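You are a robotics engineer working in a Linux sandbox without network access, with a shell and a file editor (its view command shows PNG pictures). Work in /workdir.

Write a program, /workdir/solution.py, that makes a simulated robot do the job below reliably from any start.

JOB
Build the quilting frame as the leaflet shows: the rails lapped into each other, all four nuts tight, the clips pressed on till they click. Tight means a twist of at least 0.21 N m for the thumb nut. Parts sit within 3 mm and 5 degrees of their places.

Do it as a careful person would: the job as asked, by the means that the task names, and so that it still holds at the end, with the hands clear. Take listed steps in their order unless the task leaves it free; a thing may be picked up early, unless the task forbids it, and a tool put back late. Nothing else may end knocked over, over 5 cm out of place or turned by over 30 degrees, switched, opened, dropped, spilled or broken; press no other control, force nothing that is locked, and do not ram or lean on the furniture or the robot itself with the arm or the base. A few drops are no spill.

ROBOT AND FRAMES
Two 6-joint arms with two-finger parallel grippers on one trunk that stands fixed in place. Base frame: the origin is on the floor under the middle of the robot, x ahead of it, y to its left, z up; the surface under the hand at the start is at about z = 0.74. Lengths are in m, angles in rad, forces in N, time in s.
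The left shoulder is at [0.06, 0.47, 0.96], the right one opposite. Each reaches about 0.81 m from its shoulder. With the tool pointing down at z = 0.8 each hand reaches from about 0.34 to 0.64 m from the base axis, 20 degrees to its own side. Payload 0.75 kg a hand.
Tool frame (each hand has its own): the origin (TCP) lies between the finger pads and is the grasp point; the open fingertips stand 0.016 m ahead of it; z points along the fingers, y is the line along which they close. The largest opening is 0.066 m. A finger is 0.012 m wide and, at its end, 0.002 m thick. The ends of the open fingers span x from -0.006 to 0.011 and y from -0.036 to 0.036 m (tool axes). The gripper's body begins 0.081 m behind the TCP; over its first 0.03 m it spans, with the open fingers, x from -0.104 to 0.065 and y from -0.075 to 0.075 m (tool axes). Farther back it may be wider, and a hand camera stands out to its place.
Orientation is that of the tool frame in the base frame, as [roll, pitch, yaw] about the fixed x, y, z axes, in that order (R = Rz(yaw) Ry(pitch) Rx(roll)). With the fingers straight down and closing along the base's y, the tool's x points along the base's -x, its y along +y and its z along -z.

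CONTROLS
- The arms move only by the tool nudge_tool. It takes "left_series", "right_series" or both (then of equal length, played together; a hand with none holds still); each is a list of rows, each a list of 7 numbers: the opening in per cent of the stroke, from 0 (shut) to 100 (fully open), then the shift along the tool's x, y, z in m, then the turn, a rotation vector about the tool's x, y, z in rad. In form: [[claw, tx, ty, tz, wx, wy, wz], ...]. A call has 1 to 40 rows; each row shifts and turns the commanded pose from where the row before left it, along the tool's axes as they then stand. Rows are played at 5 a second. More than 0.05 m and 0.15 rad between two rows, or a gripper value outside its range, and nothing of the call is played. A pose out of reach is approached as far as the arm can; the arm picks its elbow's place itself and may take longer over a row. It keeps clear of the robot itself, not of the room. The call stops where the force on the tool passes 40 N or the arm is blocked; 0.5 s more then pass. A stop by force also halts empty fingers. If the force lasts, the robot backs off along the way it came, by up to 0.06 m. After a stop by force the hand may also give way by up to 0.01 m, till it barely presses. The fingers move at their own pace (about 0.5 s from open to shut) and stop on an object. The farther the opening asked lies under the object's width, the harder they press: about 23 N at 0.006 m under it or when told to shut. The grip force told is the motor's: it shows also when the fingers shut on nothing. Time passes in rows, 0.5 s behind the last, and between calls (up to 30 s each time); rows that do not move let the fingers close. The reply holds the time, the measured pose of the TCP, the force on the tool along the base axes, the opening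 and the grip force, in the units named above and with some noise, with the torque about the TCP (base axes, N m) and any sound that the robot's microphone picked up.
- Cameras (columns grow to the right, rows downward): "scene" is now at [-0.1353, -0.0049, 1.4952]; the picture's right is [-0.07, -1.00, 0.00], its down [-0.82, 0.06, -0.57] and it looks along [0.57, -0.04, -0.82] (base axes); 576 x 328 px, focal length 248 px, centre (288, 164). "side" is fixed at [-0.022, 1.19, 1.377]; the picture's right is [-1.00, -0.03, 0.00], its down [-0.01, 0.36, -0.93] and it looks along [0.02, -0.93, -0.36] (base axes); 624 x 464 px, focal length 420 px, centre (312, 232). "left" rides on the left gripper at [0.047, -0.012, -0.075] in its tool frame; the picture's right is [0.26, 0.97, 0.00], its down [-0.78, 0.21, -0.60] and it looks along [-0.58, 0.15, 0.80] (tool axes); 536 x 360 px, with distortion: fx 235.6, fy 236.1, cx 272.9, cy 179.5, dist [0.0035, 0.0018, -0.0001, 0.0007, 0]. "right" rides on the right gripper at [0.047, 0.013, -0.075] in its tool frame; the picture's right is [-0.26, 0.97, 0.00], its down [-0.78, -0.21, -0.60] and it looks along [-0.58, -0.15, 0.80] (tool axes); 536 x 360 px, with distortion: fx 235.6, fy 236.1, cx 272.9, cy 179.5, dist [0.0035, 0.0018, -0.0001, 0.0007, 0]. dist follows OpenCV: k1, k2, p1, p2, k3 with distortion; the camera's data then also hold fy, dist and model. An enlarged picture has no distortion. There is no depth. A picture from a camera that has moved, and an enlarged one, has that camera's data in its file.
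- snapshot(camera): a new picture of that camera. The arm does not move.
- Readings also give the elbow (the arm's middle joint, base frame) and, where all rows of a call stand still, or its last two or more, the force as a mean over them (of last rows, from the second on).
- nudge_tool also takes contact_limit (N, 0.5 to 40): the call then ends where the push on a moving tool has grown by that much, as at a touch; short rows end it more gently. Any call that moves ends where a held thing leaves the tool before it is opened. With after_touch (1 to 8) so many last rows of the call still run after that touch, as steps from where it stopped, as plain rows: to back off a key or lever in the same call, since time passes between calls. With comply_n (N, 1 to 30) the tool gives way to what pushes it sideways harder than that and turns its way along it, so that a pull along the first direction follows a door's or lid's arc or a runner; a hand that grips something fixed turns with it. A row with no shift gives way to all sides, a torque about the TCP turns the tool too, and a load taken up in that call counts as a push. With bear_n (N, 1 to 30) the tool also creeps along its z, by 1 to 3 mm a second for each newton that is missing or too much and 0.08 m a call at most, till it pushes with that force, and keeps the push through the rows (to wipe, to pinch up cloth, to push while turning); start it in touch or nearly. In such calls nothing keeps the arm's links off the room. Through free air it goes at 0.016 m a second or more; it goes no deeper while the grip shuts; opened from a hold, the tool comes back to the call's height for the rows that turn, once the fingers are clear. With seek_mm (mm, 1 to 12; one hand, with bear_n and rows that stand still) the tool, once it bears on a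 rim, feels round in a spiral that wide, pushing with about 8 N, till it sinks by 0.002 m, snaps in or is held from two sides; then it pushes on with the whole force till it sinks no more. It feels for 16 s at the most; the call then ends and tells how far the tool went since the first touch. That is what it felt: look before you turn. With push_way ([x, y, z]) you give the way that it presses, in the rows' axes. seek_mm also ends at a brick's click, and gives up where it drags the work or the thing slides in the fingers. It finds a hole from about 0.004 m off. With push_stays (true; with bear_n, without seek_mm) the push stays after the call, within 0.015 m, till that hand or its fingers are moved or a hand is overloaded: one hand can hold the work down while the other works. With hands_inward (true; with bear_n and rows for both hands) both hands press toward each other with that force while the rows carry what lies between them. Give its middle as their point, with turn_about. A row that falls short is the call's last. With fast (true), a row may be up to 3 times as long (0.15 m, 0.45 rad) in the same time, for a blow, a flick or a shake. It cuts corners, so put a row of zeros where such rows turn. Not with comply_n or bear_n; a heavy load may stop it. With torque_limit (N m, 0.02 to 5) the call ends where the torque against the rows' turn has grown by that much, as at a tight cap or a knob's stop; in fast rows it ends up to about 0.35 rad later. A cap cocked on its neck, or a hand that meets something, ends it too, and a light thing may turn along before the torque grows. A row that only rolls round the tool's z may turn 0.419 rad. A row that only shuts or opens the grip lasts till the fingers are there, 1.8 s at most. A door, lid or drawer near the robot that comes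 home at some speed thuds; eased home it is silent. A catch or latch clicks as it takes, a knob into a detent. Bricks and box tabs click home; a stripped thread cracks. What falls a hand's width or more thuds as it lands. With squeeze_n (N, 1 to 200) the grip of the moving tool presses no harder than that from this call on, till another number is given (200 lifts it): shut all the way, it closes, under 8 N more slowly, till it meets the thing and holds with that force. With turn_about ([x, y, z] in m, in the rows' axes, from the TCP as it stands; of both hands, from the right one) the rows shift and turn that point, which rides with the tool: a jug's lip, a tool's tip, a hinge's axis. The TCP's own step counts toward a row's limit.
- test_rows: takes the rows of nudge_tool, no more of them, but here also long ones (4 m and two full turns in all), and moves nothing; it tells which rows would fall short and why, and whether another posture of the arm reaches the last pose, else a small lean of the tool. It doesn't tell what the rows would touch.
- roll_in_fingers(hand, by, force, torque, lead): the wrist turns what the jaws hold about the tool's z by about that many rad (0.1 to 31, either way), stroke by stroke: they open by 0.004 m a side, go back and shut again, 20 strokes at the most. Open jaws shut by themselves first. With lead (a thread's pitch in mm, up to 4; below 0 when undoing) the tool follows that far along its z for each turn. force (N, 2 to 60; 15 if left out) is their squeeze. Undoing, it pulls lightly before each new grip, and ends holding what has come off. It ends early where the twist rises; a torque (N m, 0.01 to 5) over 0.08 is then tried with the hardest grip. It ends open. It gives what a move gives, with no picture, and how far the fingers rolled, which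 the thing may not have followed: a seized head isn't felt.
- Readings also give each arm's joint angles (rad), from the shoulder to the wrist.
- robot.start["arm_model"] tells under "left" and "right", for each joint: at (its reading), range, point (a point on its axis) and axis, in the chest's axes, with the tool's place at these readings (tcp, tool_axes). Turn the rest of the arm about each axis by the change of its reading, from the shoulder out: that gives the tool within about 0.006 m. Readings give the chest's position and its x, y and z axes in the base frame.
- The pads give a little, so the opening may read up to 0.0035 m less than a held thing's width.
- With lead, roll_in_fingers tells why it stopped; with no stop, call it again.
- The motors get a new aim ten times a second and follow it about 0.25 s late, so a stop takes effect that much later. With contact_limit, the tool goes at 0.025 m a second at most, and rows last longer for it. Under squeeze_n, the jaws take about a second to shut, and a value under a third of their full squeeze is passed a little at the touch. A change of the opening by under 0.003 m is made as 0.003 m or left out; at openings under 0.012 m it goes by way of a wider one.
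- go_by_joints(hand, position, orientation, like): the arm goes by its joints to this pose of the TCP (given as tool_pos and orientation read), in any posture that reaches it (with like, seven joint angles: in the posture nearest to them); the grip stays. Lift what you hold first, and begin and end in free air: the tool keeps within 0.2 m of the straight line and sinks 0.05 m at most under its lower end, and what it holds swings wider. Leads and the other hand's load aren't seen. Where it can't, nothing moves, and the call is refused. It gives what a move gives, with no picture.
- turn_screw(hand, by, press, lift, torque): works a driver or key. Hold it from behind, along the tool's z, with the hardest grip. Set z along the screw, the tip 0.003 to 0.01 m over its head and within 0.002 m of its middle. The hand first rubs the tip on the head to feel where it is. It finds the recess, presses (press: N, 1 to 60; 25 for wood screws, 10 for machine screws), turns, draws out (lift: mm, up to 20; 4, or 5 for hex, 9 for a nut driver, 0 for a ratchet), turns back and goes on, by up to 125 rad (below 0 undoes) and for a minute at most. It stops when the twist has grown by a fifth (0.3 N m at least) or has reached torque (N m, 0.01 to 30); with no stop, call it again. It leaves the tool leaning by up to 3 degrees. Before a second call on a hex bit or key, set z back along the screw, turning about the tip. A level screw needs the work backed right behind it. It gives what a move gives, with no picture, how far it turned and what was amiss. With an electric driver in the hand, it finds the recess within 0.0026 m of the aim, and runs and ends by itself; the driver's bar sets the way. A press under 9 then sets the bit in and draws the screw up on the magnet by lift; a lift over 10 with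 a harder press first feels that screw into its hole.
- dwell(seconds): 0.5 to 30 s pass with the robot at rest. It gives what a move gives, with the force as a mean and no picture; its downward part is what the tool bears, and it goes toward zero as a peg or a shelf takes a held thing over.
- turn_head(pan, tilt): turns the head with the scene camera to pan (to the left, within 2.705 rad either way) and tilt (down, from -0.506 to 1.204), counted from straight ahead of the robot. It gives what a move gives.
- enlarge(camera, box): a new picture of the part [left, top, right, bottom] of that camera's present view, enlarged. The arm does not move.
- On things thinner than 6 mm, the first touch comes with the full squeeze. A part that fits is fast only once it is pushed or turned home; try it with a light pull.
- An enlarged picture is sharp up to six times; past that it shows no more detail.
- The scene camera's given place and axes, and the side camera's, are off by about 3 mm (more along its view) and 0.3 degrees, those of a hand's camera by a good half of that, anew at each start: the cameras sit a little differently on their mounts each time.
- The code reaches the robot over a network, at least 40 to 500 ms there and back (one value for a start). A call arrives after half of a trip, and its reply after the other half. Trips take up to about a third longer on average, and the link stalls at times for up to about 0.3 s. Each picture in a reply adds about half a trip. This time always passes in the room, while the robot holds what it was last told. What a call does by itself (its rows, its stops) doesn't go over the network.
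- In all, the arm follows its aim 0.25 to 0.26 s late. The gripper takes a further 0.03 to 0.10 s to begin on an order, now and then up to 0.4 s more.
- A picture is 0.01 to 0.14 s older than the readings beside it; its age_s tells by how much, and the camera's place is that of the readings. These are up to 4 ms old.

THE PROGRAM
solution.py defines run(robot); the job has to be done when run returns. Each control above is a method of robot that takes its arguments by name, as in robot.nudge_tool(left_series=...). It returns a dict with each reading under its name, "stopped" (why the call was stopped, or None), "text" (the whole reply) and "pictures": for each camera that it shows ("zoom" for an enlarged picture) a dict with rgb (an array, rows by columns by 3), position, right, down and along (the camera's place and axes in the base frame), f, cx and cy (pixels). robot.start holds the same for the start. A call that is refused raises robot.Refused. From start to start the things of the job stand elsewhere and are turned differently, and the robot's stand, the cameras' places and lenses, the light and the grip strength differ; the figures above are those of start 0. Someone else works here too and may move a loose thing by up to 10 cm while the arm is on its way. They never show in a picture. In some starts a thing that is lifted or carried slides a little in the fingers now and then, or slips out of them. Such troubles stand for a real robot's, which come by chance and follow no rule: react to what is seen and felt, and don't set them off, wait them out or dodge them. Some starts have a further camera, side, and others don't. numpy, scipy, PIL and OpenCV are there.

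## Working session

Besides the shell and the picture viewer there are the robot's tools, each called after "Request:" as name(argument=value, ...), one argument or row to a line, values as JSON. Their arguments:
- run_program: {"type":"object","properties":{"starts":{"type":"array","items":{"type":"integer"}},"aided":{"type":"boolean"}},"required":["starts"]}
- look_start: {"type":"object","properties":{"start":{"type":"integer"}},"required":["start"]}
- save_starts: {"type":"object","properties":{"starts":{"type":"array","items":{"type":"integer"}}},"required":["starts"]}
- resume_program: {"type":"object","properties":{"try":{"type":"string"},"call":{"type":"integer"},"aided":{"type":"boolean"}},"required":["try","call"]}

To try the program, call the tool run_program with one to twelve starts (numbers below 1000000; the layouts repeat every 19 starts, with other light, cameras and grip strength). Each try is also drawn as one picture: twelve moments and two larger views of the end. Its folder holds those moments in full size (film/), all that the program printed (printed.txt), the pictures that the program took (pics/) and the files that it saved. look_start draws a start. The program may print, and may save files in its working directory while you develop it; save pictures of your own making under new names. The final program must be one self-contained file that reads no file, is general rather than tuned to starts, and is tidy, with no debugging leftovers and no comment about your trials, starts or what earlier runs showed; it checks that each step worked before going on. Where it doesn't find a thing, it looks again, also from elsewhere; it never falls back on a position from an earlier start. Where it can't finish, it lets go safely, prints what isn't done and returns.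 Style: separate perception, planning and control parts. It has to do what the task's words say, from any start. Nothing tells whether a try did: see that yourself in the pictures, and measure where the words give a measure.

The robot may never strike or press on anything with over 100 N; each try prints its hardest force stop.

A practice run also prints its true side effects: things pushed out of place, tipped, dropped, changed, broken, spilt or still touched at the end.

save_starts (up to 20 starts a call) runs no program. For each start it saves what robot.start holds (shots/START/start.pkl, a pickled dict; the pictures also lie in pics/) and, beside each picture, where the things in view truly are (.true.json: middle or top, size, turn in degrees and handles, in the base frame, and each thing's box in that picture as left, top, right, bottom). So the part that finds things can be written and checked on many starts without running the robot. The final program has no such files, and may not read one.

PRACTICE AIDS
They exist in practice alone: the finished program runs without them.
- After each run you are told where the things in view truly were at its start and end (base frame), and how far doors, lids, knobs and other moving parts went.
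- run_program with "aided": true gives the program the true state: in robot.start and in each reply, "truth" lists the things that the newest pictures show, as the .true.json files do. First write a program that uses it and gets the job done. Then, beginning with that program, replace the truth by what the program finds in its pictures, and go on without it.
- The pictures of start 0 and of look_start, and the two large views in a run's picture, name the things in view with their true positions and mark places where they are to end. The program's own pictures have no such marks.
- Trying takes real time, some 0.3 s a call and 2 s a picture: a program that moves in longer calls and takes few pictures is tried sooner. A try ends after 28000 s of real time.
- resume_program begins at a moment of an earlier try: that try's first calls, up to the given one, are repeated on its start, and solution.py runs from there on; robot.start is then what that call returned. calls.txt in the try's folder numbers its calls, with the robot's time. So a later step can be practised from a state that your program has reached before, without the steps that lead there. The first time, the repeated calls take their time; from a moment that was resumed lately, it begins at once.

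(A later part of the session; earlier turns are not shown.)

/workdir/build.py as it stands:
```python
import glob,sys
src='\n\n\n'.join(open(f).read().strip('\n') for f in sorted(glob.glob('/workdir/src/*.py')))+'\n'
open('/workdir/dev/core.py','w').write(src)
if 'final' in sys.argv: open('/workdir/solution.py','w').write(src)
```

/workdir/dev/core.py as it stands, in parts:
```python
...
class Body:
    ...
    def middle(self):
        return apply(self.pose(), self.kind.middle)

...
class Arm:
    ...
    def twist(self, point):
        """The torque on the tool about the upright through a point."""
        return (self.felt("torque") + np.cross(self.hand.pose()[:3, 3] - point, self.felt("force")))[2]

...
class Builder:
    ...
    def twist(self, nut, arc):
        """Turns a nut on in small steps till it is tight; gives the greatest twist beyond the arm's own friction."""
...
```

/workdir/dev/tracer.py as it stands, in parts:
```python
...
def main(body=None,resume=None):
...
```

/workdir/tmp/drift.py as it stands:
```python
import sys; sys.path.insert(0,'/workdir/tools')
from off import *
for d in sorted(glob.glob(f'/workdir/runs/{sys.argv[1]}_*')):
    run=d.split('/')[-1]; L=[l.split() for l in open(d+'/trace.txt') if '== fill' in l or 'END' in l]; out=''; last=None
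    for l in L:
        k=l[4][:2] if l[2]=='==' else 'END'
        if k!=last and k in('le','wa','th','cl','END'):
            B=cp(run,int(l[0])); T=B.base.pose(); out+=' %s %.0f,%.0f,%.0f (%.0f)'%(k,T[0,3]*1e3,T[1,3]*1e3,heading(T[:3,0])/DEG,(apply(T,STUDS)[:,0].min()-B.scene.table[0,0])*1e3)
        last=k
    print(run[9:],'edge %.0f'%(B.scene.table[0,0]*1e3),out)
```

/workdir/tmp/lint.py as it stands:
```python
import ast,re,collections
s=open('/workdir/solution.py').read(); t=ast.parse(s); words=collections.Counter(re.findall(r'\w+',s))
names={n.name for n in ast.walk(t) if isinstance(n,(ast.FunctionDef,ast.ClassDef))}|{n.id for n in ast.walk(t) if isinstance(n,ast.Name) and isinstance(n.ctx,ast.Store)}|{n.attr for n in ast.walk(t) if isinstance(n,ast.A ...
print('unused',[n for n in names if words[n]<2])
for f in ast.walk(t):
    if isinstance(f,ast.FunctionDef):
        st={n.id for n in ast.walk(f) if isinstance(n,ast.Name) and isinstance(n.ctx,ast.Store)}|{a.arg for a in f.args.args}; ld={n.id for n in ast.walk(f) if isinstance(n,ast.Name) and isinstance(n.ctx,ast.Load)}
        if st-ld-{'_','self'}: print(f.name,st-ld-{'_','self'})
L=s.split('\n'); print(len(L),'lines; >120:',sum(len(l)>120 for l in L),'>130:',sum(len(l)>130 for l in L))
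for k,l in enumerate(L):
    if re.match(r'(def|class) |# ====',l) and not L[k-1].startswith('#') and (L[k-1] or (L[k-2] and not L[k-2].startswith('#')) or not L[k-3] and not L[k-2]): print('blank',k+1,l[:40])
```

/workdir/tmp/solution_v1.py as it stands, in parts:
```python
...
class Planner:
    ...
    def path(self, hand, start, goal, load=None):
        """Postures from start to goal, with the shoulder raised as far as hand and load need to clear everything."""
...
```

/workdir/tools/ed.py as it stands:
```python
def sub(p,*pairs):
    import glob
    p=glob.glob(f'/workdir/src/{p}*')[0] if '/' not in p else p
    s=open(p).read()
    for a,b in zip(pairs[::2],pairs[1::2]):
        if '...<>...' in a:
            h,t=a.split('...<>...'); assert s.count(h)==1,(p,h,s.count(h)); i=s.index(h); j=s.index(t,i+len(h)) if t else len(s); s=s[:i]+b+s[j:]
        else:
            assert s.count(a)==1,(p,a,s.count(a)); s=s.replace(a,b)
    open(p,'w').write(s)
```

```bash
cd /workdir; python3 - <<'E'
import sys; sys.path.insert(0,'tools')
from ed import sub
sub('70_','1 if height < 0.0015 else len(arc)','1 if down or height < 0.0015 else len(arc)')
E
python3 build.py; python3 tmp/lint.py; timeout 500 python3 tmp/smoke.py 3 2>&1 | tail -8; cat > solution.py <<'E'
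import sys; sys.path.insert(0,'/workdir/dev')
from tracer import *
run=main()
E
```

```text
unused ['run']
2327 lines; >120: 0 >130: 0
Trying again, as the nut doesn't get tight.
Trying again, as the nut doesn't get tight.
Trying again, as the nut doesn't get tight.
Trying again, as the nut doesn't get tight.
Trying again, as the nut doesn't get tight.
Trying again, as the nut doesn't get tight.
Stopped, as the nut doesn't get tight.
Not done: 4 x thumb nut, 4 x clip.
```

```bash
cd /workdir; cat tmp/smoke.py
```

```text
"""runs solution.py against a fake robot: the pictures are old ones and every fit is taken as perfect; finds typos only"""
import sys,os,pickle,glob,shutil; sys.path[:0]=['/workdir/dev','/workdir/tmp','/workdir']
import numpy as np
from plan import scene,lay as lay_down
import core; from core import *
n=int(sys.argv[1]); luck=float(sys.argv[2]) if len(sys.argv)>2 else 0; lay=int(sys.argv[3]) if len(sys.argv)>3 else 0
D=pickle.load(open(glob.glob(f'/workdir/runs/01[69]_start{lay}/log.pkl')[0],'rb')); S0=scene(lay)[0]; rng=np.random.default_rng(n)
d=f'/tmp/smoke_start{n}'; shutil.rmtree(d,ignore_errors=True); os.makedirs(d); os.chdir(d)
def frames():
    f=sys._getframe(1)
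    while f: yield f; f=f.f_back
def local(fn,name): return next((f.f_locals[name] for f in frames() if f.f_code.co_name==fn and name in f.f_locals),None)
class Fake:
    class Refused(Exception): pass
    def __init__(s):
        s.start=D['start']; s.r={k:v for k,v in s.start.items() if k not in('pictures','truth')}; s.r['stopped']=None; s.r['text']=''
        s.H={h:Hand(Belief(),h,s.start) for h in('left','right')}; s.cmd={h:H.kinematics.forward(H.q) for h,H in s.H.items()}; s.T=dict(s.cmd); s.t=0; s.shut=dict(left=0,right=0)
    def reply(s,**k):
        for h,H in s.H.items():
            s.T[h]=H.kinematics.forward(H.kinematics.solve(s.cmd[h])-(local('play','arm').lag(local('play','arm').aim) if 0 else 0)); T=moved(s.T[h],-H.bias)
            s.r[h+'_tool_pos']=T[:3,3].round(5).tolist(); s.r[h+'_orientation']=Rotation.from_matrix(T[:3,:3]).as_euler('xyz').tolist()
            tw=local('twist','twists'); s.r[h+'_torque']=[0,0,.05*len(tw) if tw else .2*(rng.random()<.4)*(local('twist','poses') is None)]; s.r[h+'_force']=[0,0,0]
        s.t+=.3; return dict(s.r,time_s=s.t,text='heard: snap' if local('press','idle') is not None and rng.random()<.3 else '',**k)
    def nudge_tool(s,**k):
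        for h in s.H:
            for row in k.get(h+'_series',[]):
                assert size(row[1:4])<=.05 and size(row[4:])<=.15 and 0<=row[0]<=100.0,row
                s.cmd[h]=s.cmd[h]@moved(pose(),np.array(row[1:])); s.t+=.2; b=local('close_on','body')
                if row[0]: s.r[h+'_grip_width']=row[0]*.00066
                elif not s.shut[h]: s.r[h+'_grip_width']=span(b.kind,local('close_on','hold'))-MM if b else 0
                s.shut[h]=not row[0]
        return s.reply()
    def go_by_joints(s,hand,position,orientation,like): s.cmd[hand]=pose(position,Rotation.from_euler('xyz',orientation).as_matrix()); return s.reply()
    def turn_head(s,**k): return s.reply()
    def snapshot(s,camera,name=None):
        p=dict(s.start['pictures'][camera])
        if camera in s.H: T=s.T[camera]@s.H[camera].mount; p.update(position=T[:3,3],right=T[:3,0],down=T[:3,1],along=T[:3,2])
        return s.reply(pictures={name or camera:p})
    def enlarge(s,camera,box): return s.snapshot(camera,'zoom')
Arm.lag=lambda s,q:np.zeros(6)
fv=core.fit_view
def fit_view(belief,view,bodies,*a):
    if rng.random()<.1: x=belief.save(); fv(belief,view,bodies,*a); belief.restore(x); view.locate()
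    belief.P*=.5; e=Evidence()
    for b in bodies: e.sought[b]=20.; e.found[b]=19.*(hash((id(view),id(b),view.eye[0]))%1000>=luck*1000)
    return e
core.fit_view=fit_view
def furniture(s,o):
    s.table,s.trays,s.easel=S0.table,S0.trays,S0.easel
    for a,b in zip([s.base,*s.parts],[S0.base,*S0.parts]): a.put(b.pose(),doubt(1,1))
Scene.find_furniture=furniture; se=Scene.search
def search(s,views,fallen=True):
    s.base.known=True
    for a,b in zip(s.parts,S0.parts):
        if not a.known and rng.random()<.6: lay_down(s,a,a.kind.resting(b.pose()[:3,3],rng.uniform(0,6)*(a.kind.extent[0]<.1),a.kind.rests[rng.integers(len(a.kind.rests))*(a.kind.extent[0]<.1)])); a.doubtful=True
Scene.search=search; rc=Scene.reconsider
def reconsider(s,b,*v): T=b.pose(); rc(s,b,*v); b.put(T,doubt(1,1)); return True
Scene.reconsider=reconsider; of=Builder.offsets
Builder.offsets=lambda s,seat:of(s,seat)+Z*.008*(rng.random()<10*luck)
import solution; (solution if hasattr(solution,'Tap') else core).run(Fake())
if os.path.exists('trace.txt'): os.system('grep LOGBUG trace.txt | head -3; grep -A12 "TROUBLE Traceback" trace.txt | head -14; grep -o "TROUBLE.*" trace.txt | sort | uniq -c; tail -1 trace.txt')
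```

```bash
cd /workdir; python3 - <<'E'
import sys; sys.path.insert(0,'tools')
from ed import sub
sub('70_','1 if down or height < 0.0015 else len(arc)','1 if height < 0.0015 else len(arc)','arm.twist(nut.middle()) > 0.15','arm.twist(nut.middle()) > 0.17')
E
python3 build.py; python3 tmp/lint.py; timeout 550 python3 tmp/smoke.py 3 2>&1 | tail -5
```

```text
unused ['run']
4 lines; >120: 0 >130: 0
1216 1564 END cpu 46 rss 178
The frame is built. The nuts took 0.38, 0.38, 0.38, 0.38 N m; 4 clips were heard to click.
```

Request:
run_program(
  starts=[307,308,310,311,312,313,314,315,316,317,318,319],
)

```text
start 307: the program ran to its end; ended at 3335 s after 1786 calls; force stops 0; side effects: none; picture: runs/034_start307/film.png
truly, at the start (base frame, m): frame base middle [0.535, -0.055, 0.797], turned -13.0 degrees; long rail middle [0.505, 0.149, 0.757], turned -11.0 degrees; short rail middle [0.526, 0.255, 0.757], turned -11.0 degrees; long rail middle [0.515, 0.202, 0.757], turned -11.0 degrees; short rail middle [0.459, 0.34, 0.757], turned 167.0 degrees; turned leg middle [0.613, -0.269, 0.778], turned -90.0 degrees; washer middle [0.463, -0.269, 0.757], turned -90.0 degrees; turned leg middle [0.613, -0.323, 0.778], turned -90.0 degrees; washer middle [0.463, -0.323, 0.757], turned -90.0 degrees; turned leg middle [0.631, -0.384, 0.778], turned -63.0 degrees; washer middle [0.463, -0.377, 0.757], turned -90.0 degrees; turned leg middle [0.613, -0.431, 0.778], turned -90.0 degrees; washer middle [0.463, -0.431, 0.757], turned -90.0 degrees; thumb nut middle [0.568, -0.252, 0.756], turned -67.0 degrees; quilt clip middle [0.388, -0.269, 0.756], turned 0.0 degrees; thumb nut middle [0.516, -0.301, 0.756], turned -32.0 degrees
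truly, at the end (base frame, m): frame base middle [0.412, -0.102, 0.797], turned -3.0 degrees; long rail middle [0.416, -0.027, 0.829], turned -3.0 degrees; short rail middle [0.522, -0.108, 0.829], turned -93.0 degrees; long rail middle [0.408, -0.177, 0.829], turned 177.0 degrees; short rail middle [0.302, -0.096, 0.829], turned -93.0 degrees; turned leg middle [0.526, -0.034, 0.79], turned -21.0 degrees; washer middle [0.526, -0.034, 0.838], turned -120.0 degrees; turned leg middle [0.298, -0.17, 0.79], turned -66.0 degrees; washer middle [0.517, -0.184, 0.838], turned -115.0 degrees; turned leg middle [0.307, -0.021, 0.79], turned -14.0 degrees; washer middle [0.298, -0.17, 0.838], turned -53.0 degrees; turned leg middle [0.518, -0.183, 0.79], turned -81.0 degrees; washer middle [0.307, -0.021, 0.838], turned -54.0 degrees; thumb nut middle [0.527, -0.034, 0.849], turned -85.0 degrees; quilt clip middle [0.408, -0.177, 0.831], turned -4.0 degrees; thumb nut middle [0.518, -0.184, 0.849], turned -23.0 degrees
Trying again, as the long rail has left the fingers.
The frame is built. The nuts took 0.38, 0.36, 0.37, 0.31 N m; 4 clips were heard to click.

start 308: the program ran to its end; ended at 5037 s after 3045 calls; force stops 0; side effects: none; picture: runs/034_start308/film.png
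truly, at the start (base frame, m): frame base middle [0.543, 0.01, 0.797], turned -171.0 degrees; long rail middle [0.555, 0.206, 0.757], turned -12.0 degrees; short rail middle [0.578, 0.312, 0.757], turned -12.0 degrees; long rail middle [0.566, 0.259, 0.757], turned -12.0 degrees; short rail middle [0.589, 0.365, 0.757], turned -12.0 degrees; turned leg middle [0.648, -0.227, 0.778], turned 30.0 degrees; washer middle [0.512, -0.219, 0.757], turned -90.0 degrees; turned leg middle [0.662, -0.273, 0.778], turned -90.0 degrees; washer middle [0.512, -0.273, 0.757], turned -90.0 degrees; turned leg middle [0.632, -0.328, 0.778], turned -44.0 degrees; washer middle [0.512, -0.327, 0.757], turned -90.0 degrees; turned leg middle [0.625, -0.385, 0.778], turned 98.0 degrees; washer middle [0.512, -0.381, 0.757], turned -90.0 degrees; thumb nut middle [0.594, -0.205, 0.756], turned -163.0 degrees; quilt clip middle [0.437, -0.219, 0.756], turned 0.0 degrees; thumb nut middle [0.587, -0.273, 0.756], turned -90.0 degrees
truly, at the end (base frame, m): frame base middle [0.365, -0.048, 0.795], turned -175.0 degrees; long rail middle [0.358, 0.027, 0.827], turned 6.0 degrees; short rail middle [0.474, -0.037, 0.829], turned -85.0 degrees; long rail middle [0.372, -0.123, 0.828], turned -174.0 degrees; short rail middle [0.256, -0.058, 0.826], turned -85.0 degrees; turned leg middle [0.468, 0.037, 0.79], turned 69.0 degrees; turned leg middle [0.263, -0.133, 0.787], turned -6.0 degrees; washer middle [0.263, -0.133, 0.835], turned -54.0 degrees; turned leg middle [0.249, 0.016, 0.786], turned -2.0 degrees; washer middle [0.249, 0.016, 0.835], turned -48.0 degrees; turned leg middle [0.482, -0.112, 0.79], turned 124.0 degrees; washer middle [0.481, -0.113, 0.838], turned -69.0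 degrees; thumb nut middle [0.467, 0.037, 0.849], turned -112.0 degrees; quilt clip middle [0.256, -0.058, 0.828], turned 95.0 degrees; thumb nut middle [0.481, -0.112, 0.849], turned -78.0 degrees; quilt clip middle [0.372, -0.123, 0.829], turned 6.0 degrees
Trying again, as the fingers didn't close on the washer.
Trying again, as the washer isn't seen from nearby.
Trying again, as the washer isn't seen where it should be.
Trying again, as the washer isn't seen where it should be.
Trying again, as the washer isn't seen where it should be.
Trying again, as the washer isn't seen where it should be.
Trying again, as the washer isn't seen where it should be.
Trying again, as the washer isn't seen where it should be.
Trying again, as the washer isn't seen where it should be.
Trying again, as the washer isn't seen where it should be.
Trying again, as the washer isn't seen where it should be.
Trying again, as the washer isn't seen where it should be.
Trying again, as the washer isn't seen where it should be.
Trying again, as the washer doesn't lie as it seemed to.
Trying again, as the washer isn't seen where it should be.
Trying again, as the washer isn't seen where it should be.
Trying again, as the washer isn't seen where it should be.
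Trying again, as the washer isn't seen from nearby.
Trying again, as the clip doesn't click on.
Trying again, as the clip doesn't click on.
Trying again, as the clip doesn't click on.
Trying again, as the clip doesn't click on.
Trying again, as the clip doesn't click on.
Trying again, as the clip doesn't click on.
Trying again, as the clip doesn't click on.
Trying again, as the clip doesn't click on.
Trying again, as the clip doesn't click on.
Trying again, as the clip doesn't click on.
Trying again, as the clip doesn't click on.
Trying again, as the clip doesn't click on.
Trying again, as the clip doesn't click on.
Trying again, as the clip doesn't click on.
Not done: 1 x clip.

start 310: the program ran to its end; ended at 2601 s after 1642 calls; force stops 0; side effects: none; picture: runs/034_start310/film.png
truly, at the start (base frame, m): frame base middle [0.425, 0.049, 0.797], turned 103.0 degrees; long rail middle [0.4, 0.249, 0.757], turned 0.0 degrees; short rail middle [0.4, 0.357, 0.757], turned 0.0 degrees; long rail middle [0.4, 0.303, 0.757], turned 0.0 degrees; short rail middle [0.467, 0.439, 0.757], turned 176.0 degrees; turned leg middle [0.512, -0.169, 0.778], turned -90.0 degrees; washer middle [0.362, -0.169, 0.757], turned -90.0 degrees; turned leg middle [0.512, -0.223, 0.778], turned -90.0 degrees; washer middle [0.362, -0.223, 0.757], turned -90.0 degrees; turned leg middle [0.535, -0.288, 0.778], turned 156.0 degrees; washer middle [0.362, -0.277, 0.757], turned -90.0 degrees; turned leg middle [0.488, -0.327, 0.778], turned -18.0 degrees; washer middle [0.362, -0.331, 0.757], turned -90.0 degrees; thumb nut middle [0.437, -0.169, 0.756], turned -90.0 degrees; quilt clip middle [0.296, -0.148, 0.756], turned -32.0 degrees; thumb nut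 middle [0.418, -0.216, 0.756], turned -139.0 degrees
truly, at the end (base frame, m): frame base middle [0.321, 0.019, 0.797], turned 86.0 degrees; long rail middle [0.246, 0.024, 0.829], turned -94.0 degrees; short rail middle [0.314, -0.091, 0.829], turned 176.0 degrees; long rail middle [0.395, 0.014, 0.829], turned 86.0 degrees; short rail middle [0.328, 0.129, 0.829], turned 176.0 degrees; turned leg middle [0.403, 0.124, 0.79], turned 9.0 degrees; washer middle [0.403, 0.124, 0.838], turned -135.0 degrees; turned leg middle [0.239, -0.086, 0.79], turned -46.0 degrees; turned leg middle [0.254, 0.134, 0.79], turned -170.0 degrees; washer middle [0.388, -0.096, 0.838], turned -66.0 degrees; turned leg middle [0.389, -0.096, 0.79], turned 25.0 degrees; washer middle [0.239, -0.086, 0.838], turned -46.0 degrees; thumb nut middle [0.403, 0.124, 0.849], turned -128.0 degrees; quilt clip middle [0.395, 0.014, 0.831], turned -94.0 degrees; thumb nut middle [0.253, 0.134, 0.849], turned -170.0 degrees; quilt clip middle [0.246, 0.024, 0.831], turned 86.0 degrees
The frame is built. The nuts took 0.38, 0.36, 0.39, 0.35 N m; 4 clips were heard to click.

start 311: the program ran to its end; ended at 2628 s after 1737 calls; force stops 0; side effects: none; picture: runs/034_start311/film.png
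truly, at the start (base frame, m): frame base middle [0.395, -0.081, 0.797], turned 5.0 degrees; long rail middle [0.407, 0.162, 0.757], turned -9.0 degrees; short rail middle [0.425, 0.268, 0.757], turned -9.0 degrees; long rail middle [0.416, 0.215, 0.757], turned -9.0 degrees; short rail middle [0.433, 0.322, 0.757], turned -9.0 degrees; turned leg middle [0.514, -0.26, 0.778], turned -93.0 degrees; washer middle [0.364, -0.252, 0.757], turned -93.0 degrees; turned leg middle [0.511, -0.314, 0.778], turned -93.0 degrees; washer middle [0.361, -0.305, 0.757], turned -93.0 degrees; turned leg middle [0.535, -0.378, 0.778], turned 49.0 degrees; washer middle [0.358, -0.359, 0.757], turned -93.0 degrees; turned leg middle [0.457, -0.41, 0.778], turned -82.0 degrees; washer middle [0.355, -0.413, 0.757], turned -93.0 degrees; thumb nut middle [0.439, -0.256, 0.756], turned -93.0 degrees; quilt clip middle [0.274, -0.247, 0.756], turned -62.0 degrees; thumb nut middle [0.436, -0.31, 0.756], turned -93.0 degrees
truly, at the end (base frame, m): frame base middle [0.395, -0.083, 0.797], turned 5.0 degrees; long rail middle [0.388, -0.008, 0.829], turned 5.0 degrees; short rail middle [0.504, -0.074, 0.829], turned -85.0 degrees; long rail middle [0.401, -0.158, 0.829], turned -175.0 degrees; short rail middle [0.285, -0.092, 0.829], turned 95.0 degrees; turned leg middle [0.497, 0.001, 0.79], turned -111.0 degrees; washer middle [0.497, 0.002, 0.838], turned -138.0 degrees; turned leg middle [0.51, -0.148, 0.79], turned -78.0 degrees; washer middle [0.51, -0.148, 0.838], turned -158.0 degrees; turned leg middle [0.291, -0.166, 0.79], turned 92.0 degrees; washer middle [0.279, -0.018, 0.838], turned -49.0 degrees; turned leg middle [0.279, -0.018, 0.79], turned -31.0 degrees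; washer middle [0.292, -0.167, 0.838], turned -56.0 degrees; thumb nut middle [0.498, 0.001, 0.849], turned -90.0 degrees; quilt clip middle [0.285, -0.092, 0.83], turned -85.0 degrees; thumb nut middle [0.511, -0.148, 0.849], turned -44.0 degrees
Trying again, as the thumb nut isn't seen from nearby.
The frame is built. The nuts took 0.36, 0.39, 0.40, 0.39 N m; 4 clips were heard to click.

start 312: the program ran to its end; ended at 2824 s after 1680 calls; force stops 0; side effects: none; picture: runs/034_start312/film.png
truly, at the start (base frame, m): frame base middle [0.522, 0.046, 0.797], turned 99.0 degrees; long rail middle [0.45, 0.251, 0.757], turned -1.0 degrees; short rail middle [0.452, 0.359, 0.757], turned -1.0 degrees; long rail middle [0.451, 0.305, 0.757], turned -1.0 degrees; short rail middle [0.42, 0.415, 0.757], turned -6.0 degrees; turned leg middle [0.537, -0.146, 0.778], turned -171.0 degrees; washer middle [0.414, -0.168, 0.757], turned -90.0 degrees; turned leg middle [0.564, -0.221, 0.778], turned -90.0 degrees; washer middle [0.414, -0.222, 0.757], turned -90.0 degrees; turned leg middle [0.564, -0.275, 0.778], turned -90.0 degrees; washer middle [0.414, -0.276, 0.757], turned -90.0 degrees; turned leg middle [0.565, -0.329, 0.778], turned -90.0 degrees; washer middle [0.415, -0.33, 0.757], turned -90.0 degrees; thumb nut middle [0.489, -0.167, 0.756], turned -90.0 degrees; quilt clip middle [0.339, -0.168, 0.756], turned 0.0 degrees; thumb nut middle [0.489, -0.221, 0.756], turned -90.0 degrees
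truly, at the end (base frame, m): frame base middle [0.325, 0.023, 0.797], turned 90.0 degrees; long rail middle [0.401, 0.022, 0.829], turned -91.0 degrees; short rail middle [0.324, -0.087, 0.829], turned -1.0 degrees; long rail middle [0.25, 0.024, 0.829], turned -91.0 degrees; short rail middle [0.326, 0.133, 0.829], turned -1.0 degrees; turned leg middle [0.25, -0.087, 0.79], turned -144.0 degrees; washer middle [0.401, 0.132, 0.838], turned -121.0 degrees; turned leg middle [0.401, 0.132, 0.79], turned 10.0 degrees; washer middle [0.252, 0.133, 0.838], turned -111.0 degrees; turned leg middle [0.251, 0.133, 0.79], turned -87.0 degrees; washer middle [0.4, -0.088, 0.838], turned -62.0 degrees; turned leg middle [0.4, -0.088, 0.79], turned -63.0 degrees; washer middle [0.25, -0.086, 0.838], turned -51.0 degrees; thumb nut middle [0.401, 0.132, 0.849], turned -103.0 degrees; quilt clip middle [0.326, 0.133, 0.83], turned 0.0 degrees; thumb nut middle [0.251, 0.133, 0.849], turned -8.0 degrees
Trying again, as the long rail isn't seen where it should be.
The frame is built. The nuts took 0.37, 0.34, 0.35, 0.40 N m; 4 clips were heard to click.

start 313: the program ran to its end; ended at 1114 s after 691 calls; force stops 0; side effects: frame long2 on the floor; picture: runs/034_start313/film.png
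truly, at the start (base frame, m): frame base middle [0.452, -0.075, 0.797], turned -4.0 degrees; long rail middle [0.43, 0.123, 0.757], turned -14.0 degrees; short rail middle [0.456, 0.228, 0.757], turned -14.0 degrees; long rail middle [0.468, 0.174, 0.757], turned 163.0 degrees; short rail middle [0.468, 0.281, 0.757], turned -14.0 degrees; turned leg middle [0.536, -0.298, 0.778], turned -125.0 degrees; washer middle [0.412, -0.319, 0.757], turned -90.0 degrees; turned leg middle [0.562, -0.373, 0.778], turned -90.0 degrees; washer middle [0.412, -0.373, 0.757], turned -90.0 degrees; turned leg middle [0.562, -0.427, 0.778], turned -90.0 degrees; washer middle [0.412, -0.427, 0.757], turned -90.0 degrees; turned leg middle [0.562, -0.481, 0.778], turned -90.0 degrees; washer middle [0.412, -0.481, 0.757], turned -90.0 degrees; thumb nut middle [0.487, -0.319, 0.756], turned -90.0 degrees; quilt clip middle [0.337, -0.319, 0.756], turned 0.0 degrees; thumb nut middle [0.487, -0.373, 0.756], turned -90.0 degrees
truly, at the end (base frame, m): frame base middle [0.365, -0.057, 0.797], turned 4.0 degrees; long rail middle [0.37, -0.133, 0.829], turned -176.0 degrees; short rail middle [0.456, 0.228, 0.757], turned -14.0 degrees; long rail middle [0.39, 0.76, 0.009], turned 19.0 degrees; short rail middle [0.468, 0.281, 0.757], turned -14.0 degrees; turned leg middle [0.261, -0.14, 0.79], turned -92.0 degrees; turned leg middle [0.25, 0.01, 0.79], turned -37.0 degrees; turned leg middle [0.48, -0.124, 0.79], turned -70.0 degrees; turned leg middle [0.469, 0.025, 0.79], turned -90.0 degrees; thumb nut middle [0.487, -0.319, 0.756], turned -90.0 degrees; quilt clip middle [0.337, -0.319, 0.756], turned 0.0 degrees; thumb nut middle [0.487, -0.373, 0.756], turned -90.0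 degrees; quilt clip middle [0.351, -0.372, 0.756], turned 28.0 degrees; thumb nut middle [0.505, -0.445, 0.756], turned 149.0 degrees; quilt clip middle [0.337, -0.427, 0.756], turned 0.0 degrees; thumb nut middle [0.486, -0.507, 0.756], turned -74.0 degrees
Trying again, as the long rail has left the fingers.
Trying again, as no long rail can be brought to its place.
Trying again, as the long rail isn't seen where it should be.
Trying again, as the long rail doesn't lie as it seemed to.
Trying again, as the long rail has swung in the fingers.
Trying again, as the long rail can't be put down as it is held.
Trying again, as the long rail can't be put down as it is held.
Trying again, as the long rail can't be put down as it is held.
Trying again, as the long rail can't be put down as it is held.
Trying again, as the long rail can't be put down as it is held.
Trying again, as the long rail can't be put down as it is held.
Trying again, as the long rail can't be put down as it is held.
Trying again, as the long rail can't be put down as it is held.
Trying again, as the long rail can't be put down as it is held.
Trying again, as the long rail can't be put down as it is held.
Not done: 1 x long rail, 2 x short rail, 4 x washer, 4 x thumb nut, 4 x clip.

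start 314: the program ran to its end; ended at 3321 s after 1784 calls; force stops 0; side effects: none; picture: runs/034_start314/film.png
truly, at the start (base frame, m): frame base middle [0.55, -0.004, 0.797], turned -103.0 degrees; long rail middle [0.596, 0.22, 0.757], turned 3.0 degrees; short rail middle [0.591, 0.328, 0.757], turned 3.0 degrees; long rail middle [0.593, 0.274, 0.757], turned 3.0 degrees; short rail middle [0.588, 0.382, 0.757], turned 3.0 degrees; turned leg middle [0.662, -0.219, 0.778], turned -90.0 degrees; washer middle [0.512, -0.219, 0.757], turned -90.0 degrees; turned leg middle [0.685, -0.275, 0.778], turned -115.0 degrees; washer middle [0.512, -0.273, 0.757], turned -90.0 degrees; turned leg middle [0.689, -0.337, 0.778], turned -70.0 degrees; washer middle [0.512, -0.327, 0.757], turned -90.0 degrees; turned leg middle [0.676, -0.407, 0.778], turned -132.0 degrees; washer middle [0.512, -0.381, 0.757], turned -90.0 degrees; thumb nut middle [0.587, -0.219, 0.756], turned -90.0 degrees; quilt clip middle [0.451, -0.22, 0.756], turned -133.0 degrees; thumb nut middle [0.587, -0.273, 0.756], turned -90.0 degrees
truly, at the end (base frame, m): frame base middle [0.424, -0.039, 0.797], turned -90.0 degrees; long rail middle [0.498, -0.038, 0.829], turned -90.0 degrees; short rail middle [0.423, 0.071, 0.829], turned 0.0 degrees; long rail middle [0.348, -0.039, 0.829], turned -90.0 degrees; short rail middle [0.424, -0.149, 0.829], turned 0.0 degrees; turned leg middle [0.498, 0.071, 0.79], turned -38.0 degrees; turned leg middle [0.499, -0.148, 0.79], turned -54.0 degrees; washer middle [0.348, 0.071, 0.838], turned -91.0 degrees; turned leg middle [0.348, 0.072, 0.79], turned -9.0 degrees; washer middle [0.349, -0.149, 0.838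], turned -60.0 degrees; turned leg middle [0.349, -0.149, 0.79], turned -136.0 degrees; washer middle [0.499, -0.149, 0.838], turned -60.0 degrees; thumb nut middle [0.498, 0.071, 0.849], turned -117.0 degrees; quilt clip middle [0.348, -0.039, 0.831], turned -90.0 degrees; thumb nut middle [0.348, 0.071, 0.849], turned -54.0 degrees; quilt clip middle [0.423, 0.071, 0.83], turned 0.0 degrees
The frame is built. The nuts took 0.36, 0.35, 0.39, 0.35 N m; 4 clips were heard to click.

start 315: the program ran to its end; ended at 2871 s after 1830 calls; force stops 0; side effects: none; picture: runs/034_start315/film.png
truly, at the start (base frame, m): frame base middle [0.459, -0.005, 0.797], turned -80.0 degrees; long rail middle [0.445, 0.203, 0.757], turned 1.0 degrees; short rail middle [0.401, 0.325, 0.757], turned -1.0 degrees; long rail middle [0.511, 0.265, 0.757], turned -180.0 degrees; short rail middle [0.497, 0.389, 0.757], turned -2.0 degrees; turned leg middle [0.534, -0.254, 0.778], turned 175.0 degrees; washer middle [0.413, -0.219, 0.757], turned -90.0 degrees; turned leg middle [0.585, -0.271, 0.778], turned -150.0 degrees; washer middle [0.413, -0.273, 0.757], turned -90.0 degrees; turned leg middle [0.563, -0.327, 0.778], turned -90.0 degrees; washer middle [0.413, -0.327, 0.757], turned -90.0 degrees; turned leg middle [0.572, -0.399, 0.778], turned 136.0 degrees; washer middle [0.413, -0.381, 0.757], turned -90.0 degrees; thumb nut middle [0.591, -0.222, 0.756], turned 94.0 degrees; quilt clip middle [0.338, -0.219, 0.756], turned 0.0 degrees; thumb nut middle [0.488, -0.273, 0.756], turned -90.0 degrees
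truly, at the end (base frame, m): frame base middle [0.341, -0.031, 0.797], turned -84.0 degrees; long rail middle [0.416, -0.024, 0.829], turned -84.0 degrees; short rail middle [0.353, -0.141, 0.829], turned -174.0 degrees; long rail middle [0.267, -0.039, 0.829], turned 96.0 degrees; short rail middle [0.33, 0.078, 0.829], turned 6.0 degrees; turned leg middle [0.427, -0.133, 0.79], turned -156.0 degrees; washer middle [0.405, 0.086, 0.838], turned -123.0 degrees; turned leg middle [0.278, -0.148, 0.79], turned -116.0 degrees; washer middle [0.256, 0.07, 0.838], turned -2.0 degrees; turned leg middle [0.405, 0.085, 0.79], turned -102.0 degrees; washer middle [0.427, -0.133, 0.838], turned -65.0 degrees; turned leg middle [0.256, 0.071, 0.79], turned -135.0 degrees; washer middle [0.278, -0.148, 0.838], turned -43.0 degrees; thumb nut middle [0.405, 0.086, 0.849], turned 157.0 degrees; quilt clip middle [0.267, -0.039, 0.831], turned -84.0 degrees; thumb nut middle [0.278, -0.148, 0.849], turned -64.0 degrees
Trying again, as the fingers don't get round the leg.
Trying again, as no leg can be brought to its place.
Trying again, as the leg has left the fingers.
Trying again, as the leg doesn't lie as it seemed to.
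Trying again, as the leg isn't seen from nearby.
The frame is built. The nuts took 0.35, 0.34, 0.34, 0.36 N m; 4 clips were heard to click.

start 316: the program ran to its end; ended at 12524 s after 6464 calls; force stops 0; side effects: frame clip2 on the floor; picture: runs/034_start316/film.png
truly, at the start (base frame, m): frame base middle [0.555, -0.017, 0.797], turned -81.0 degrees; long rail middle [0.503, 0.203, 0.757], turned -10.0 degrees; short rail middle [0.521, 0.31, 0.757], turned -10.0 degrees; long rail middle [0.512, 0.257, 0.757], turned -10.0 degrees; short rail middle [0.53, 0.363, 0.757], turned -10.0 degrees; turned leg middle [0.582, -0.23, 0.778], turned 59.0 degrees; washer middle [0.462, -0.219, 0.757], turned -90.0 degrees; turned leg middle [0.612, -0.273, 0.778], turned -90.0 degrees; washer middle [0.462, -0.273, 0.757], turned -90.0 degrees; turned leg middle [0.644, -0.327, 0.778], turned -90.0 degrees; washer middle [0.462, -0.327, 0.757], turned -90.0 degrees; turned leg middle [0.636, -0.378, 0.778], turned -28.0 degrees; washer middle [0.462, -0.381, 0.757], turned -90.0 degrees; thumb nut middle [0.537, -0.219, 0.756], turned -90.0 degrees; quilt clip middle [0.387, -0.219, 0.756], turned 0.0 degrees; thumb nut middle [0.537, -0.273, 0.756], turned -90.0 degrees
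truly, at the end (base frame, m): frame base middle [0.446, -0.041, 0.797], turned -69.0 degrees; long rail middle [0.516, -0.014, 0.829], turned -70.0 degrees; short rail middle [0.407, 0.063, 0.829], turned 20.0 degrees; long rail middle [0.375, -0.067, 0.829], turned -69.0 degrees; short rail middle [0.484, -0.144, 0.829], turned 21.0 degrees; turned leg middle [0.477, 0.088, 0.79], turned 160.0 degrees; washer middle [0.477, 0.089, 0.838], turned -84.0 degrees; turned leg middle [0.337, 0.036, 0.79], turned -21.0 degrees; washer middle [0.337, 0.036, 0.838], turned -82.0 degrees; turned leg middle [0.555, -0.117, 0.79], turned -51.0 degrees; washer middle [0.555, -0.117, 0.838], turned -119.0 degrees; turned leg middle [0.414, -0.17, 0.79], turned 11.0 degrees; washer middle [0.415, -0.17, 0.838], turned -76.0 degrees; thumb nut middle [0.555, -0.118, 0.849], turned -89.0 degrees; quilt clip middle [0.529, -0.336, 0.756], turned -160.0 degrees; thumb nut middle [0.414, -0.17, 0.849], turned -86.0 degrees
Trying again, as the short rail doesn't go on.
Trying again, as the short rail isn't seen where it should be.
Trying again, as the thumb nut doesn't lie as it seemed to.
Trying again, as the thumb nut has left the fingers.
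Trying again, as no clip can be brought to its place.
Trying again, as the clip has left the fingers.
Trying again, as the fingers don't get round the clip.
Trying again, as no clip can be brought to its place.
Trying again, as the clip has left the fingers.
Trying again, as the fingers don't get round the clip.
Trying again, as no clip can be brought to its place.
Trying again, as no clip can be brought to its place.
Trying again, as the clip has left the fingers.
Trying again, as the clip isn't seen from nearby.
Trying again, as the clip isn't seen from nearby.
Trying again, as the clip isn't seen from nearby.
Trying again, as the clip isn't seen from nearby.
Trying again, as the clip isn't seen from nearby.
Not done: 4 x clip.

start 317: the program ran to its end; ended at 2826 s after 1617 calls; force stops 0; side effects: none; picture: runs/034_start317/film.png
truly, at the start (base frame, m): frame base middle [0.49, -0.076, 0.797], turned -90.0 degrees; long rail middle [0.536, 0.125, 0.757], turned 174.0 degrees; short rail middle [0.5, 0.257, 0.757], turned 0.0 degrees; long rail middle [0.5, 0.203, 0.757], turned 0.0 degrees; short rail middle [0.554, 0.342, 0.757], turned 168.0 degrees; turned leg middle [0.613, -0.269, 0.778], turned -90.0 degrees; washer middle [0.463, -0.269, 0.757], turned -90.0 degrees; turned leg middle [0.613, -0.323, 0.778], turned -90.0 degrees; washer middle [0.463, -0.323, 0.757], turned -90.0 degrees; turned leg middle [0.613, -0.377, 0.778], turned -90.0 degrees; washer middle [0.463, -0.377, 0.757], turned -90.0 degrees; turned leg middle [0.613, -0.431, 0.778], turned -90.0 degrees; washer middle [0.463, -0.431, 0.757], turned -90.0 degrees; thumb nut middle [0.551, -0.249, 0.756], turned 7.0 degrees; quilt clip middle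 [0.36, -0.271, 0.752], turned 90.0 degrees; thumb nut middle [0.538, -0.323, 0.756], turned -90.0 degrees
truly, at the end (base frame, m): frame base middle [0.397, -0.071, 0.797], turned -80.0 degrees; long rail middle [0.323, -0.085, 0.829], turned 100.0 degrees; short rail middle [0.377, 0.037, 0.829], turned 10.0 degrees; long rail middle [0.47, -0.058, 0.829], turned -80.0 degrees; short rail middle [0.416, -0.179, 0.829], turned -170.0 degrees; turned leg middle [0.451, 0.051, 0.79], turned -93.0 degrees; washer middle [0.452, 0.05, 0.838], turned -109.0 degrees; turned leg middle [0.342, -0.192, 0.79], turned -72.0 degrees; washer middle [0.489, -0.166, 0.838], turned -41.0 degrees; turned leg middle [0.49, -0.166, 0.79], turned -82.0 degrees; washer middle [0.304, 0.024, 0.838], turned 0.0 degrees; turned leg middle [0.304, 0.025, 0.79], turned -36.0 degrees; washer middle [0.342, -0.192, 0.838], turned -60.0 degrees; thumb nut middle [0.452, 0.05, 0.849], turned -21.0 degrees; quilt clip middle [0.416, -0.179, 0.83], turned 10.0 degrees; thumb nut middle [0.304, 0.024, 0.849], turned -48.0 degrees
The frame is built. The nuts took 0.35, 0.35, 0.38, 0.35 N m; 4 clips were heard to click.

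start 318: the program ran to its end; ended at 1718 s after 803 calls; force stops 0; side effects: none; picture: runs/034_start318/film.png
truly, at the start (base frame, m): frame base middle [0.597, -0.114, 0.797], turned 80.0 degrees; long rail middle [0.555, 0.079, 0.757], turned -179.0 degrees; short rail middle [0.53, 0.207, 0.757], turned -1.0 degrees; long rail middle [0.529, 0.153, 0.757], turned -1.0 degrees; short rail middle [0.59, 0.288, 0.757], turned -165.0 degrees; turned leg middle [0.647, -0.325, 0.778], turned 11.0 degrees; washer middle [0.513, -0.319, 0.757], turned -90.0 degrees; turned leg middle [0.663, -0.373, 0.778], turned -90.0 degrees; washer middle [0.513, -0.373, 0.757], turned -90.0 degrees; turned leg middle [0.628, -0.42, 0.778], turned -92.0 degrees; washer middle [0.513, -0.427, 0.757], turned -90.0 degrees; turned leg middle [0.663, -0.481, 0.778], turned -90.0 degrees; washer middle [0.513, -0.481, 0.757], turned -90.0 degrees; thumb nut middle [0.577, -0.309, 0.756], turned -61.0 degrees; quilt clip middle [0.459, -0.32, 0.756], turned -84.0 degrees; thumb nut middle [0.588, -0.373, 0.756], turned -90.0 degrees
truly, at the end (base frame, m): frame base middle [0.417, -0.112, 0.797], turned 92.0 degrees; long rail middle [0.493, -0.11, 0.829], turned 92.0 degrees; short rail middle [0.397, -0.048, 0.845], turned -13.0 degrees; long rail middle [0.342, -0.115, 0.829], turned -88.0 degrees; short rail middle [0.388, -0.021, 0.855], turned 170.0 degrees; turned leg middle [0.346, -0.224, 0.79], turned 1.0 degrees; washer middle [0.513, -0.319, 0.757], turned -90.0 degrees; turned leg middle [0.49, 0.0, 0.79], turned -63.0 degrees; turned leg middle [0.339, -0.004, 0.79], turned -48.0 degrees; turned leg middle [0.496, -0.219, 0.79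], turned -67.0 degrees; thumb nut middle [0.577, -0.309, 0.756], turned -61.0 degrees; quilt clip middle [0.459, -0.32, 0.756], turned -84.0 degrees; thumb nut middle [0.588, -0.373, 0.756], turned -90.0 degrees; quilt clip middle [0.438, -0.373, 0.756], turned 0.0 degrees; thumb nut middle [0.588, -0.427, 0.756], turned -90.0 degrees; quilt clip middle [0.438, -0.427, 0.756], turned 0.0 degrees
Trying again, as the short rail doesn't lie as it seemed to.
Trying again, as the short rail isn't seen from nearby.
Trying again, as the short rail isn't seen where it should be.
Trying again, as the short rail doesn't lie as it seemed to.
Trying again, as the short rail doesn't lie as it seemed to.
Trying again, as the short rail doesn't lie as it seemed to.
Trying again, as no short rail can be brought to its place.
Trying again, as no short rail can be brought to its place.
Trying again, as the fingers didn't close on the short rail.
Trying again, as no short rail can be brought to its place.
Trying again, as the short rail doesn't lie as it seemed to.
Trying again, as the fingers didn't close on the short rail.
Trying again, as the fingers didn't close on the short rail.
Trying again, as no short rail can be brought to its place.
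Not done: 2 x short rail, 4 x washer, 4 x thumb nut, 4 x clip.

start 319: the program ran to its end; ended at 822 s after 434 calls; force stops 0; side effects: none; picture: runs/034_start319/film.png
truly, at the start (base frame, m): frame base middle [0.567, -0.118, 0.797], turned -5.0 degrees; long rail middle [0.593, 0.077, 0.757], turned 1.0 degrees; short rail middle [0.632, 0.275, 0.757], turned 108.0 degrees; long rail middle [0.541, 0.148, 0.757], turned 1.0 degrees; short rail middle [0.458, 0.273, 0.757], turned -158.0 degrees; turned leg middle [0.656, -0.303, 0.778], turned -151.0 degrees; turned leg middle [0.646, -0.375, 0.778], turned -9.0 degrees; washer middle [0.512, -0.373, 0.757], turned -90.0 degrees; turned leg middle [0.688, -0.436, 0.778], turned 5.0 degrees; washer middle [0.512, -0.427, 0.757], turned -90.0 degrees; turned leg middle [0.611, -0.488, 0.778], turned 7.0 degrees; washer middle [0.512, -0.481, 0.757], turned -90.0 degrees; thumb nut middle [0.587, -0.319, 0.756], turned -90.0 degrees; quilt clip middle [0.437, -0.319, 0.756], turned 0.0 degrees; thumb nut middle [0.587, -0.373, 0.756], turned -90.0 degrees; quilt clip middle [0.437, -0.373, 0.756], turned 0.0 degrees
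truly, at the end (base frame, m): frame base middle [0.371, -0.076, 0.795], turned 3.0 degrees; long rail middle [0.593, 0.077, 0.757], turned 1.0 degrees; short rail middle [0.338, -0.071, 0.767], turned 170.0 degrees; long rail middle [0.541, 0.148, 0.757], turned 1.0 degrees; short rail middle [0.458, 0.273, 0.757], turned -158.0 degrees; turned leg middle [0.477, 0.004, 0.79], turned -125.0 degrees; washer middle [0.512, -0.319, 0.757], turned -90.0 degrees; turned leg middle [0.265, -0.156, 0.787], turned -9.0 degrees; turned leg middle [0.258, -0.006, 0.787], turned 33.0 degrees; turned leg middle [0.484, -0.145, 0.79], turned 56.0 degrees; thumb nut middle [0.587, -0.319, 0.756], turned -90.0 degrees; quilt clip middle [0.437, -0.319, 0.756], turned 0.0 degrees; thumb nut middle [0.587, -0.373, 0.756], turned -90.0 degrees; quilt clip middle [0.437, -0.373, 0.756], turned 0.0 degrees; thumb nut middle [0.587, -0.427, 0.756], turned -90.0 degrees; quilt clip middle [0.437, -0.427, 0.756], turned 0.0 degrees
Trying again, as the long rail isn't seen where it should be.
Trying again, as the fingers didn't close on the long rail.
Trying again, as the fingers didn't close on the long rail.
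Trying again, as the long rail doesn't lie as it seemed to.
Trying again, as the way leads past a joint's end.
Trying again, as the way leads past a joint's end.
Trying again, as the way leads past a joint's end.
Trying again, as the way leads past a joint's end.
Trying again, as the way leads past a joint's end.
Trying again, as the way leads past a joint's end.
Trying again, as the way leads past a joint's end.
Trying again, as the way leads past a joint's end.
Trying again, as the way leads past a joint's end.
Trying again, as the way leads past a joint's end.
Not done: 2 x long rail, 2 x short rail, 4 x washer, 4 x thumb nut, 4 x clip.
```

```bash
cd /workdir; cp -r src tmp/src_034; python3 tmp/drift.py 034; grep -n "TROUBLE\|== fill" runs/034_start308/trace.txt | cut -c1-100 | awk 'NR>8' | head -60
```

```text
307 edge 298  le 416,-100,-2 (5) wa 415,-101,-3 (4) th 415,-101,-2 (3) cl 415,-100,-4 (3) END 416,-100,-3 (4)
308 edge 244  le 364,-49,7 (1) wa 362,-46,8 (-2) th 362,-45,8 (-1) cl 363,-47,6 (0) END 363,-48,6 (1)
310 edge 224  le 329,21,-93 (25) wa 321,19,-94 (15) th 321,19,-94 (15) cl 319,19,-94 (12) END 318,18,-94 (12)
311 edge 224  le 393,-80,5 (53) wa 394,-77,5 (53) th 394,-76,6 (53) cl 392,-81,5 (52) END 392,-81,5 (52)
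312 edge 240  le 328,15,-89 (12) wa 323,15,-91 (7) th 323,16,-91 (6) cl 320,17,-91 (4) END 320,16,-91 (4)
313 edge 246  le 365,-58,3 (6) END 365,-57,4 (5)
314 edge 344  le 421,-40,90 (2) wa 423,-39,90 (3) th 422,-39,90 (2) cl 423,-39,91 (3) END 423,-40,90 (4)
315 edge 248  le 342,-37,-84 (9) wa 342,-35,-84 (9) th 342,-35,-84 (8) cl 342,-37,-84 (8) END 342,-37,-84 (8)
316 edge 304  le 390,-45,-87 (6) wa 435,-39,-73 (27) th 434,-39,-73 (26) cl 454,-51,-70 (42) END 454,-49,-70 (41)
317 edge 298  le 398,-80,100 (7) wa 400,-80,100 (9) th 400,-81,100 (9) cl 399,-79,100 (8) END 399,-78,100 (9)
318 edge 300  le 412,-105,92 (33) END 413,-108,92 (35)
319 edge 246  le 377,-69,3 (17) END 375,-69,3 (15)
310: 446  692 == fill washer@[110. -75.] rss 137
340: 523  901   TROUBLE the fingers didn't close on the washer
350: 535  917 == fill washer@[110. -75.] rss 155
365: 565  989   TROUBLE the washer isn't seen from nearby
375: 575 1015 == fill washer@[110. -75.] rss 134
391: 622 1154    TROUBLE the washer isn't seen where it should be
401: 634 1170 == fill washer@[110. -75.] rss 136
439: 701 1300 == fill washer@[-110.  -75.] rss 139
443: 707 1322    TROUBLE the washer isn't seen where it should be
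453: 718 1336 == fill washer@[-110.  -75.] rss 134
495: 790 1474 == fill washer@[110.  75.] rss 137
499: 796 1496    TROUBLE the washer isn't seen where it should be
509: 807 1509 == fill washer@[110.  75.] rss 137
516: 823 1561    TROUBLE the washer isn't seen where it should be
526: 834 1575 == fill washer@[110.  75.] rss 134
533: 850 1624    TROUBLE the washer isn't seen where it should be
543: 861 1637 == fill washer@[110.  75.] rss 136
553: 880 1691    TROUBLE the washer isn't seen where it should be
563: 891 1704 == fill washer@[110.  75.] rss 134
570: 907 1752    TROUBLE the washer isn't seen where it should be
580: 918 1766 == fill washer@[110.  75.] rss 136
587: 934 1817    TROUBLE the washer isn't seen where it should be
597: 945 1831 == fill washer@[110.  75.] rss 136
604: 961 1881    TROUBLE the washer isn't seen where it should be
614: 972 1895 == fill washer@[110.  75.] rss 136
621: 988 1943    TROUBLE the washer isn't seen where it should be
631: 999 1957 == fill washer@[110.  75.] rss 136
638:1015 2005    TROUBLE the washer isn't seen where it should be
648:1026 2019 == fill washer@[110.  75.] rss 136
658:1046 2074    TROUBLE the washer doesn't lie as it seemed to
668:1057 2086 == fill washer@[110.  75.] rss 134
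689:1107 2210    TROUBLE the washer isn't seen where it should be
699:1118 2224 == fill washer@[110.  75.] rss 136
706:1134 2269    TROUBLE the washer isn't seen where it should be
716:1145 2282 == fill washer@[110.  75.] rss 134
748:1197 2368 == fill washer@[-110.   75.] rss 139
752:1204 2392    TROUBLE the washer isn't seen where it should be
762:1215 2406 == fill washer@[-110.   75.] rss 134
766:1228 2434   TROUBLE the washer isn't seen from nearby
776:1238 2462 == fill washer@[-110.   75.] rss 136
815:1300 2549 == fill thumb nut@[110.  75.] rss 136
898:1521 2898 == fill thumb nut@[110. -75.] rss 136
983:1750 3234 == fill thumb nut@[-110.   75.] rss 139
1058:1973 3561 == fill thumb nut@[-110.  -75.] rss 139
1134:2191 3897 == fill clip@[110.   0.] rss 139
1159:2229 3944 == fill clip@[ 0. 75.] rss 139
1184:2270 3994 == fill clip@[  0. -75.] rss 139
1209:2307 4040 == fill clip@[-110.    0.] rss 139
1249:2372 4101  TROUBLE the clip doesn't click on
1259:2384 4117 == fill clip@[-110.    0.] rss 136
1276:2425 4176  TROUBLE the clip doesn't click on
1286:2437 4192 == fill clip@[-110.    0.] rss 136
1303:2469 4232  TROUBLE the clip doesn't click on
1313:2481 4251 == fill clip@[-110.    0.] rss 139
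1330:2514 4289  TROUBLE the clip doesn't click on
1340:2525 4303 == fill clip@[-110.    0.] rss 136
1357:2564 4360  TROUBLE the clip doesn't click on
1367:2576 4376 == fill clip@[-110.    0.] rss 136
1384:2615 4437  TROUBLE the clip doesn't click on
1394:2627 4456 == fill clip@[-110.    0.] rss 136
```

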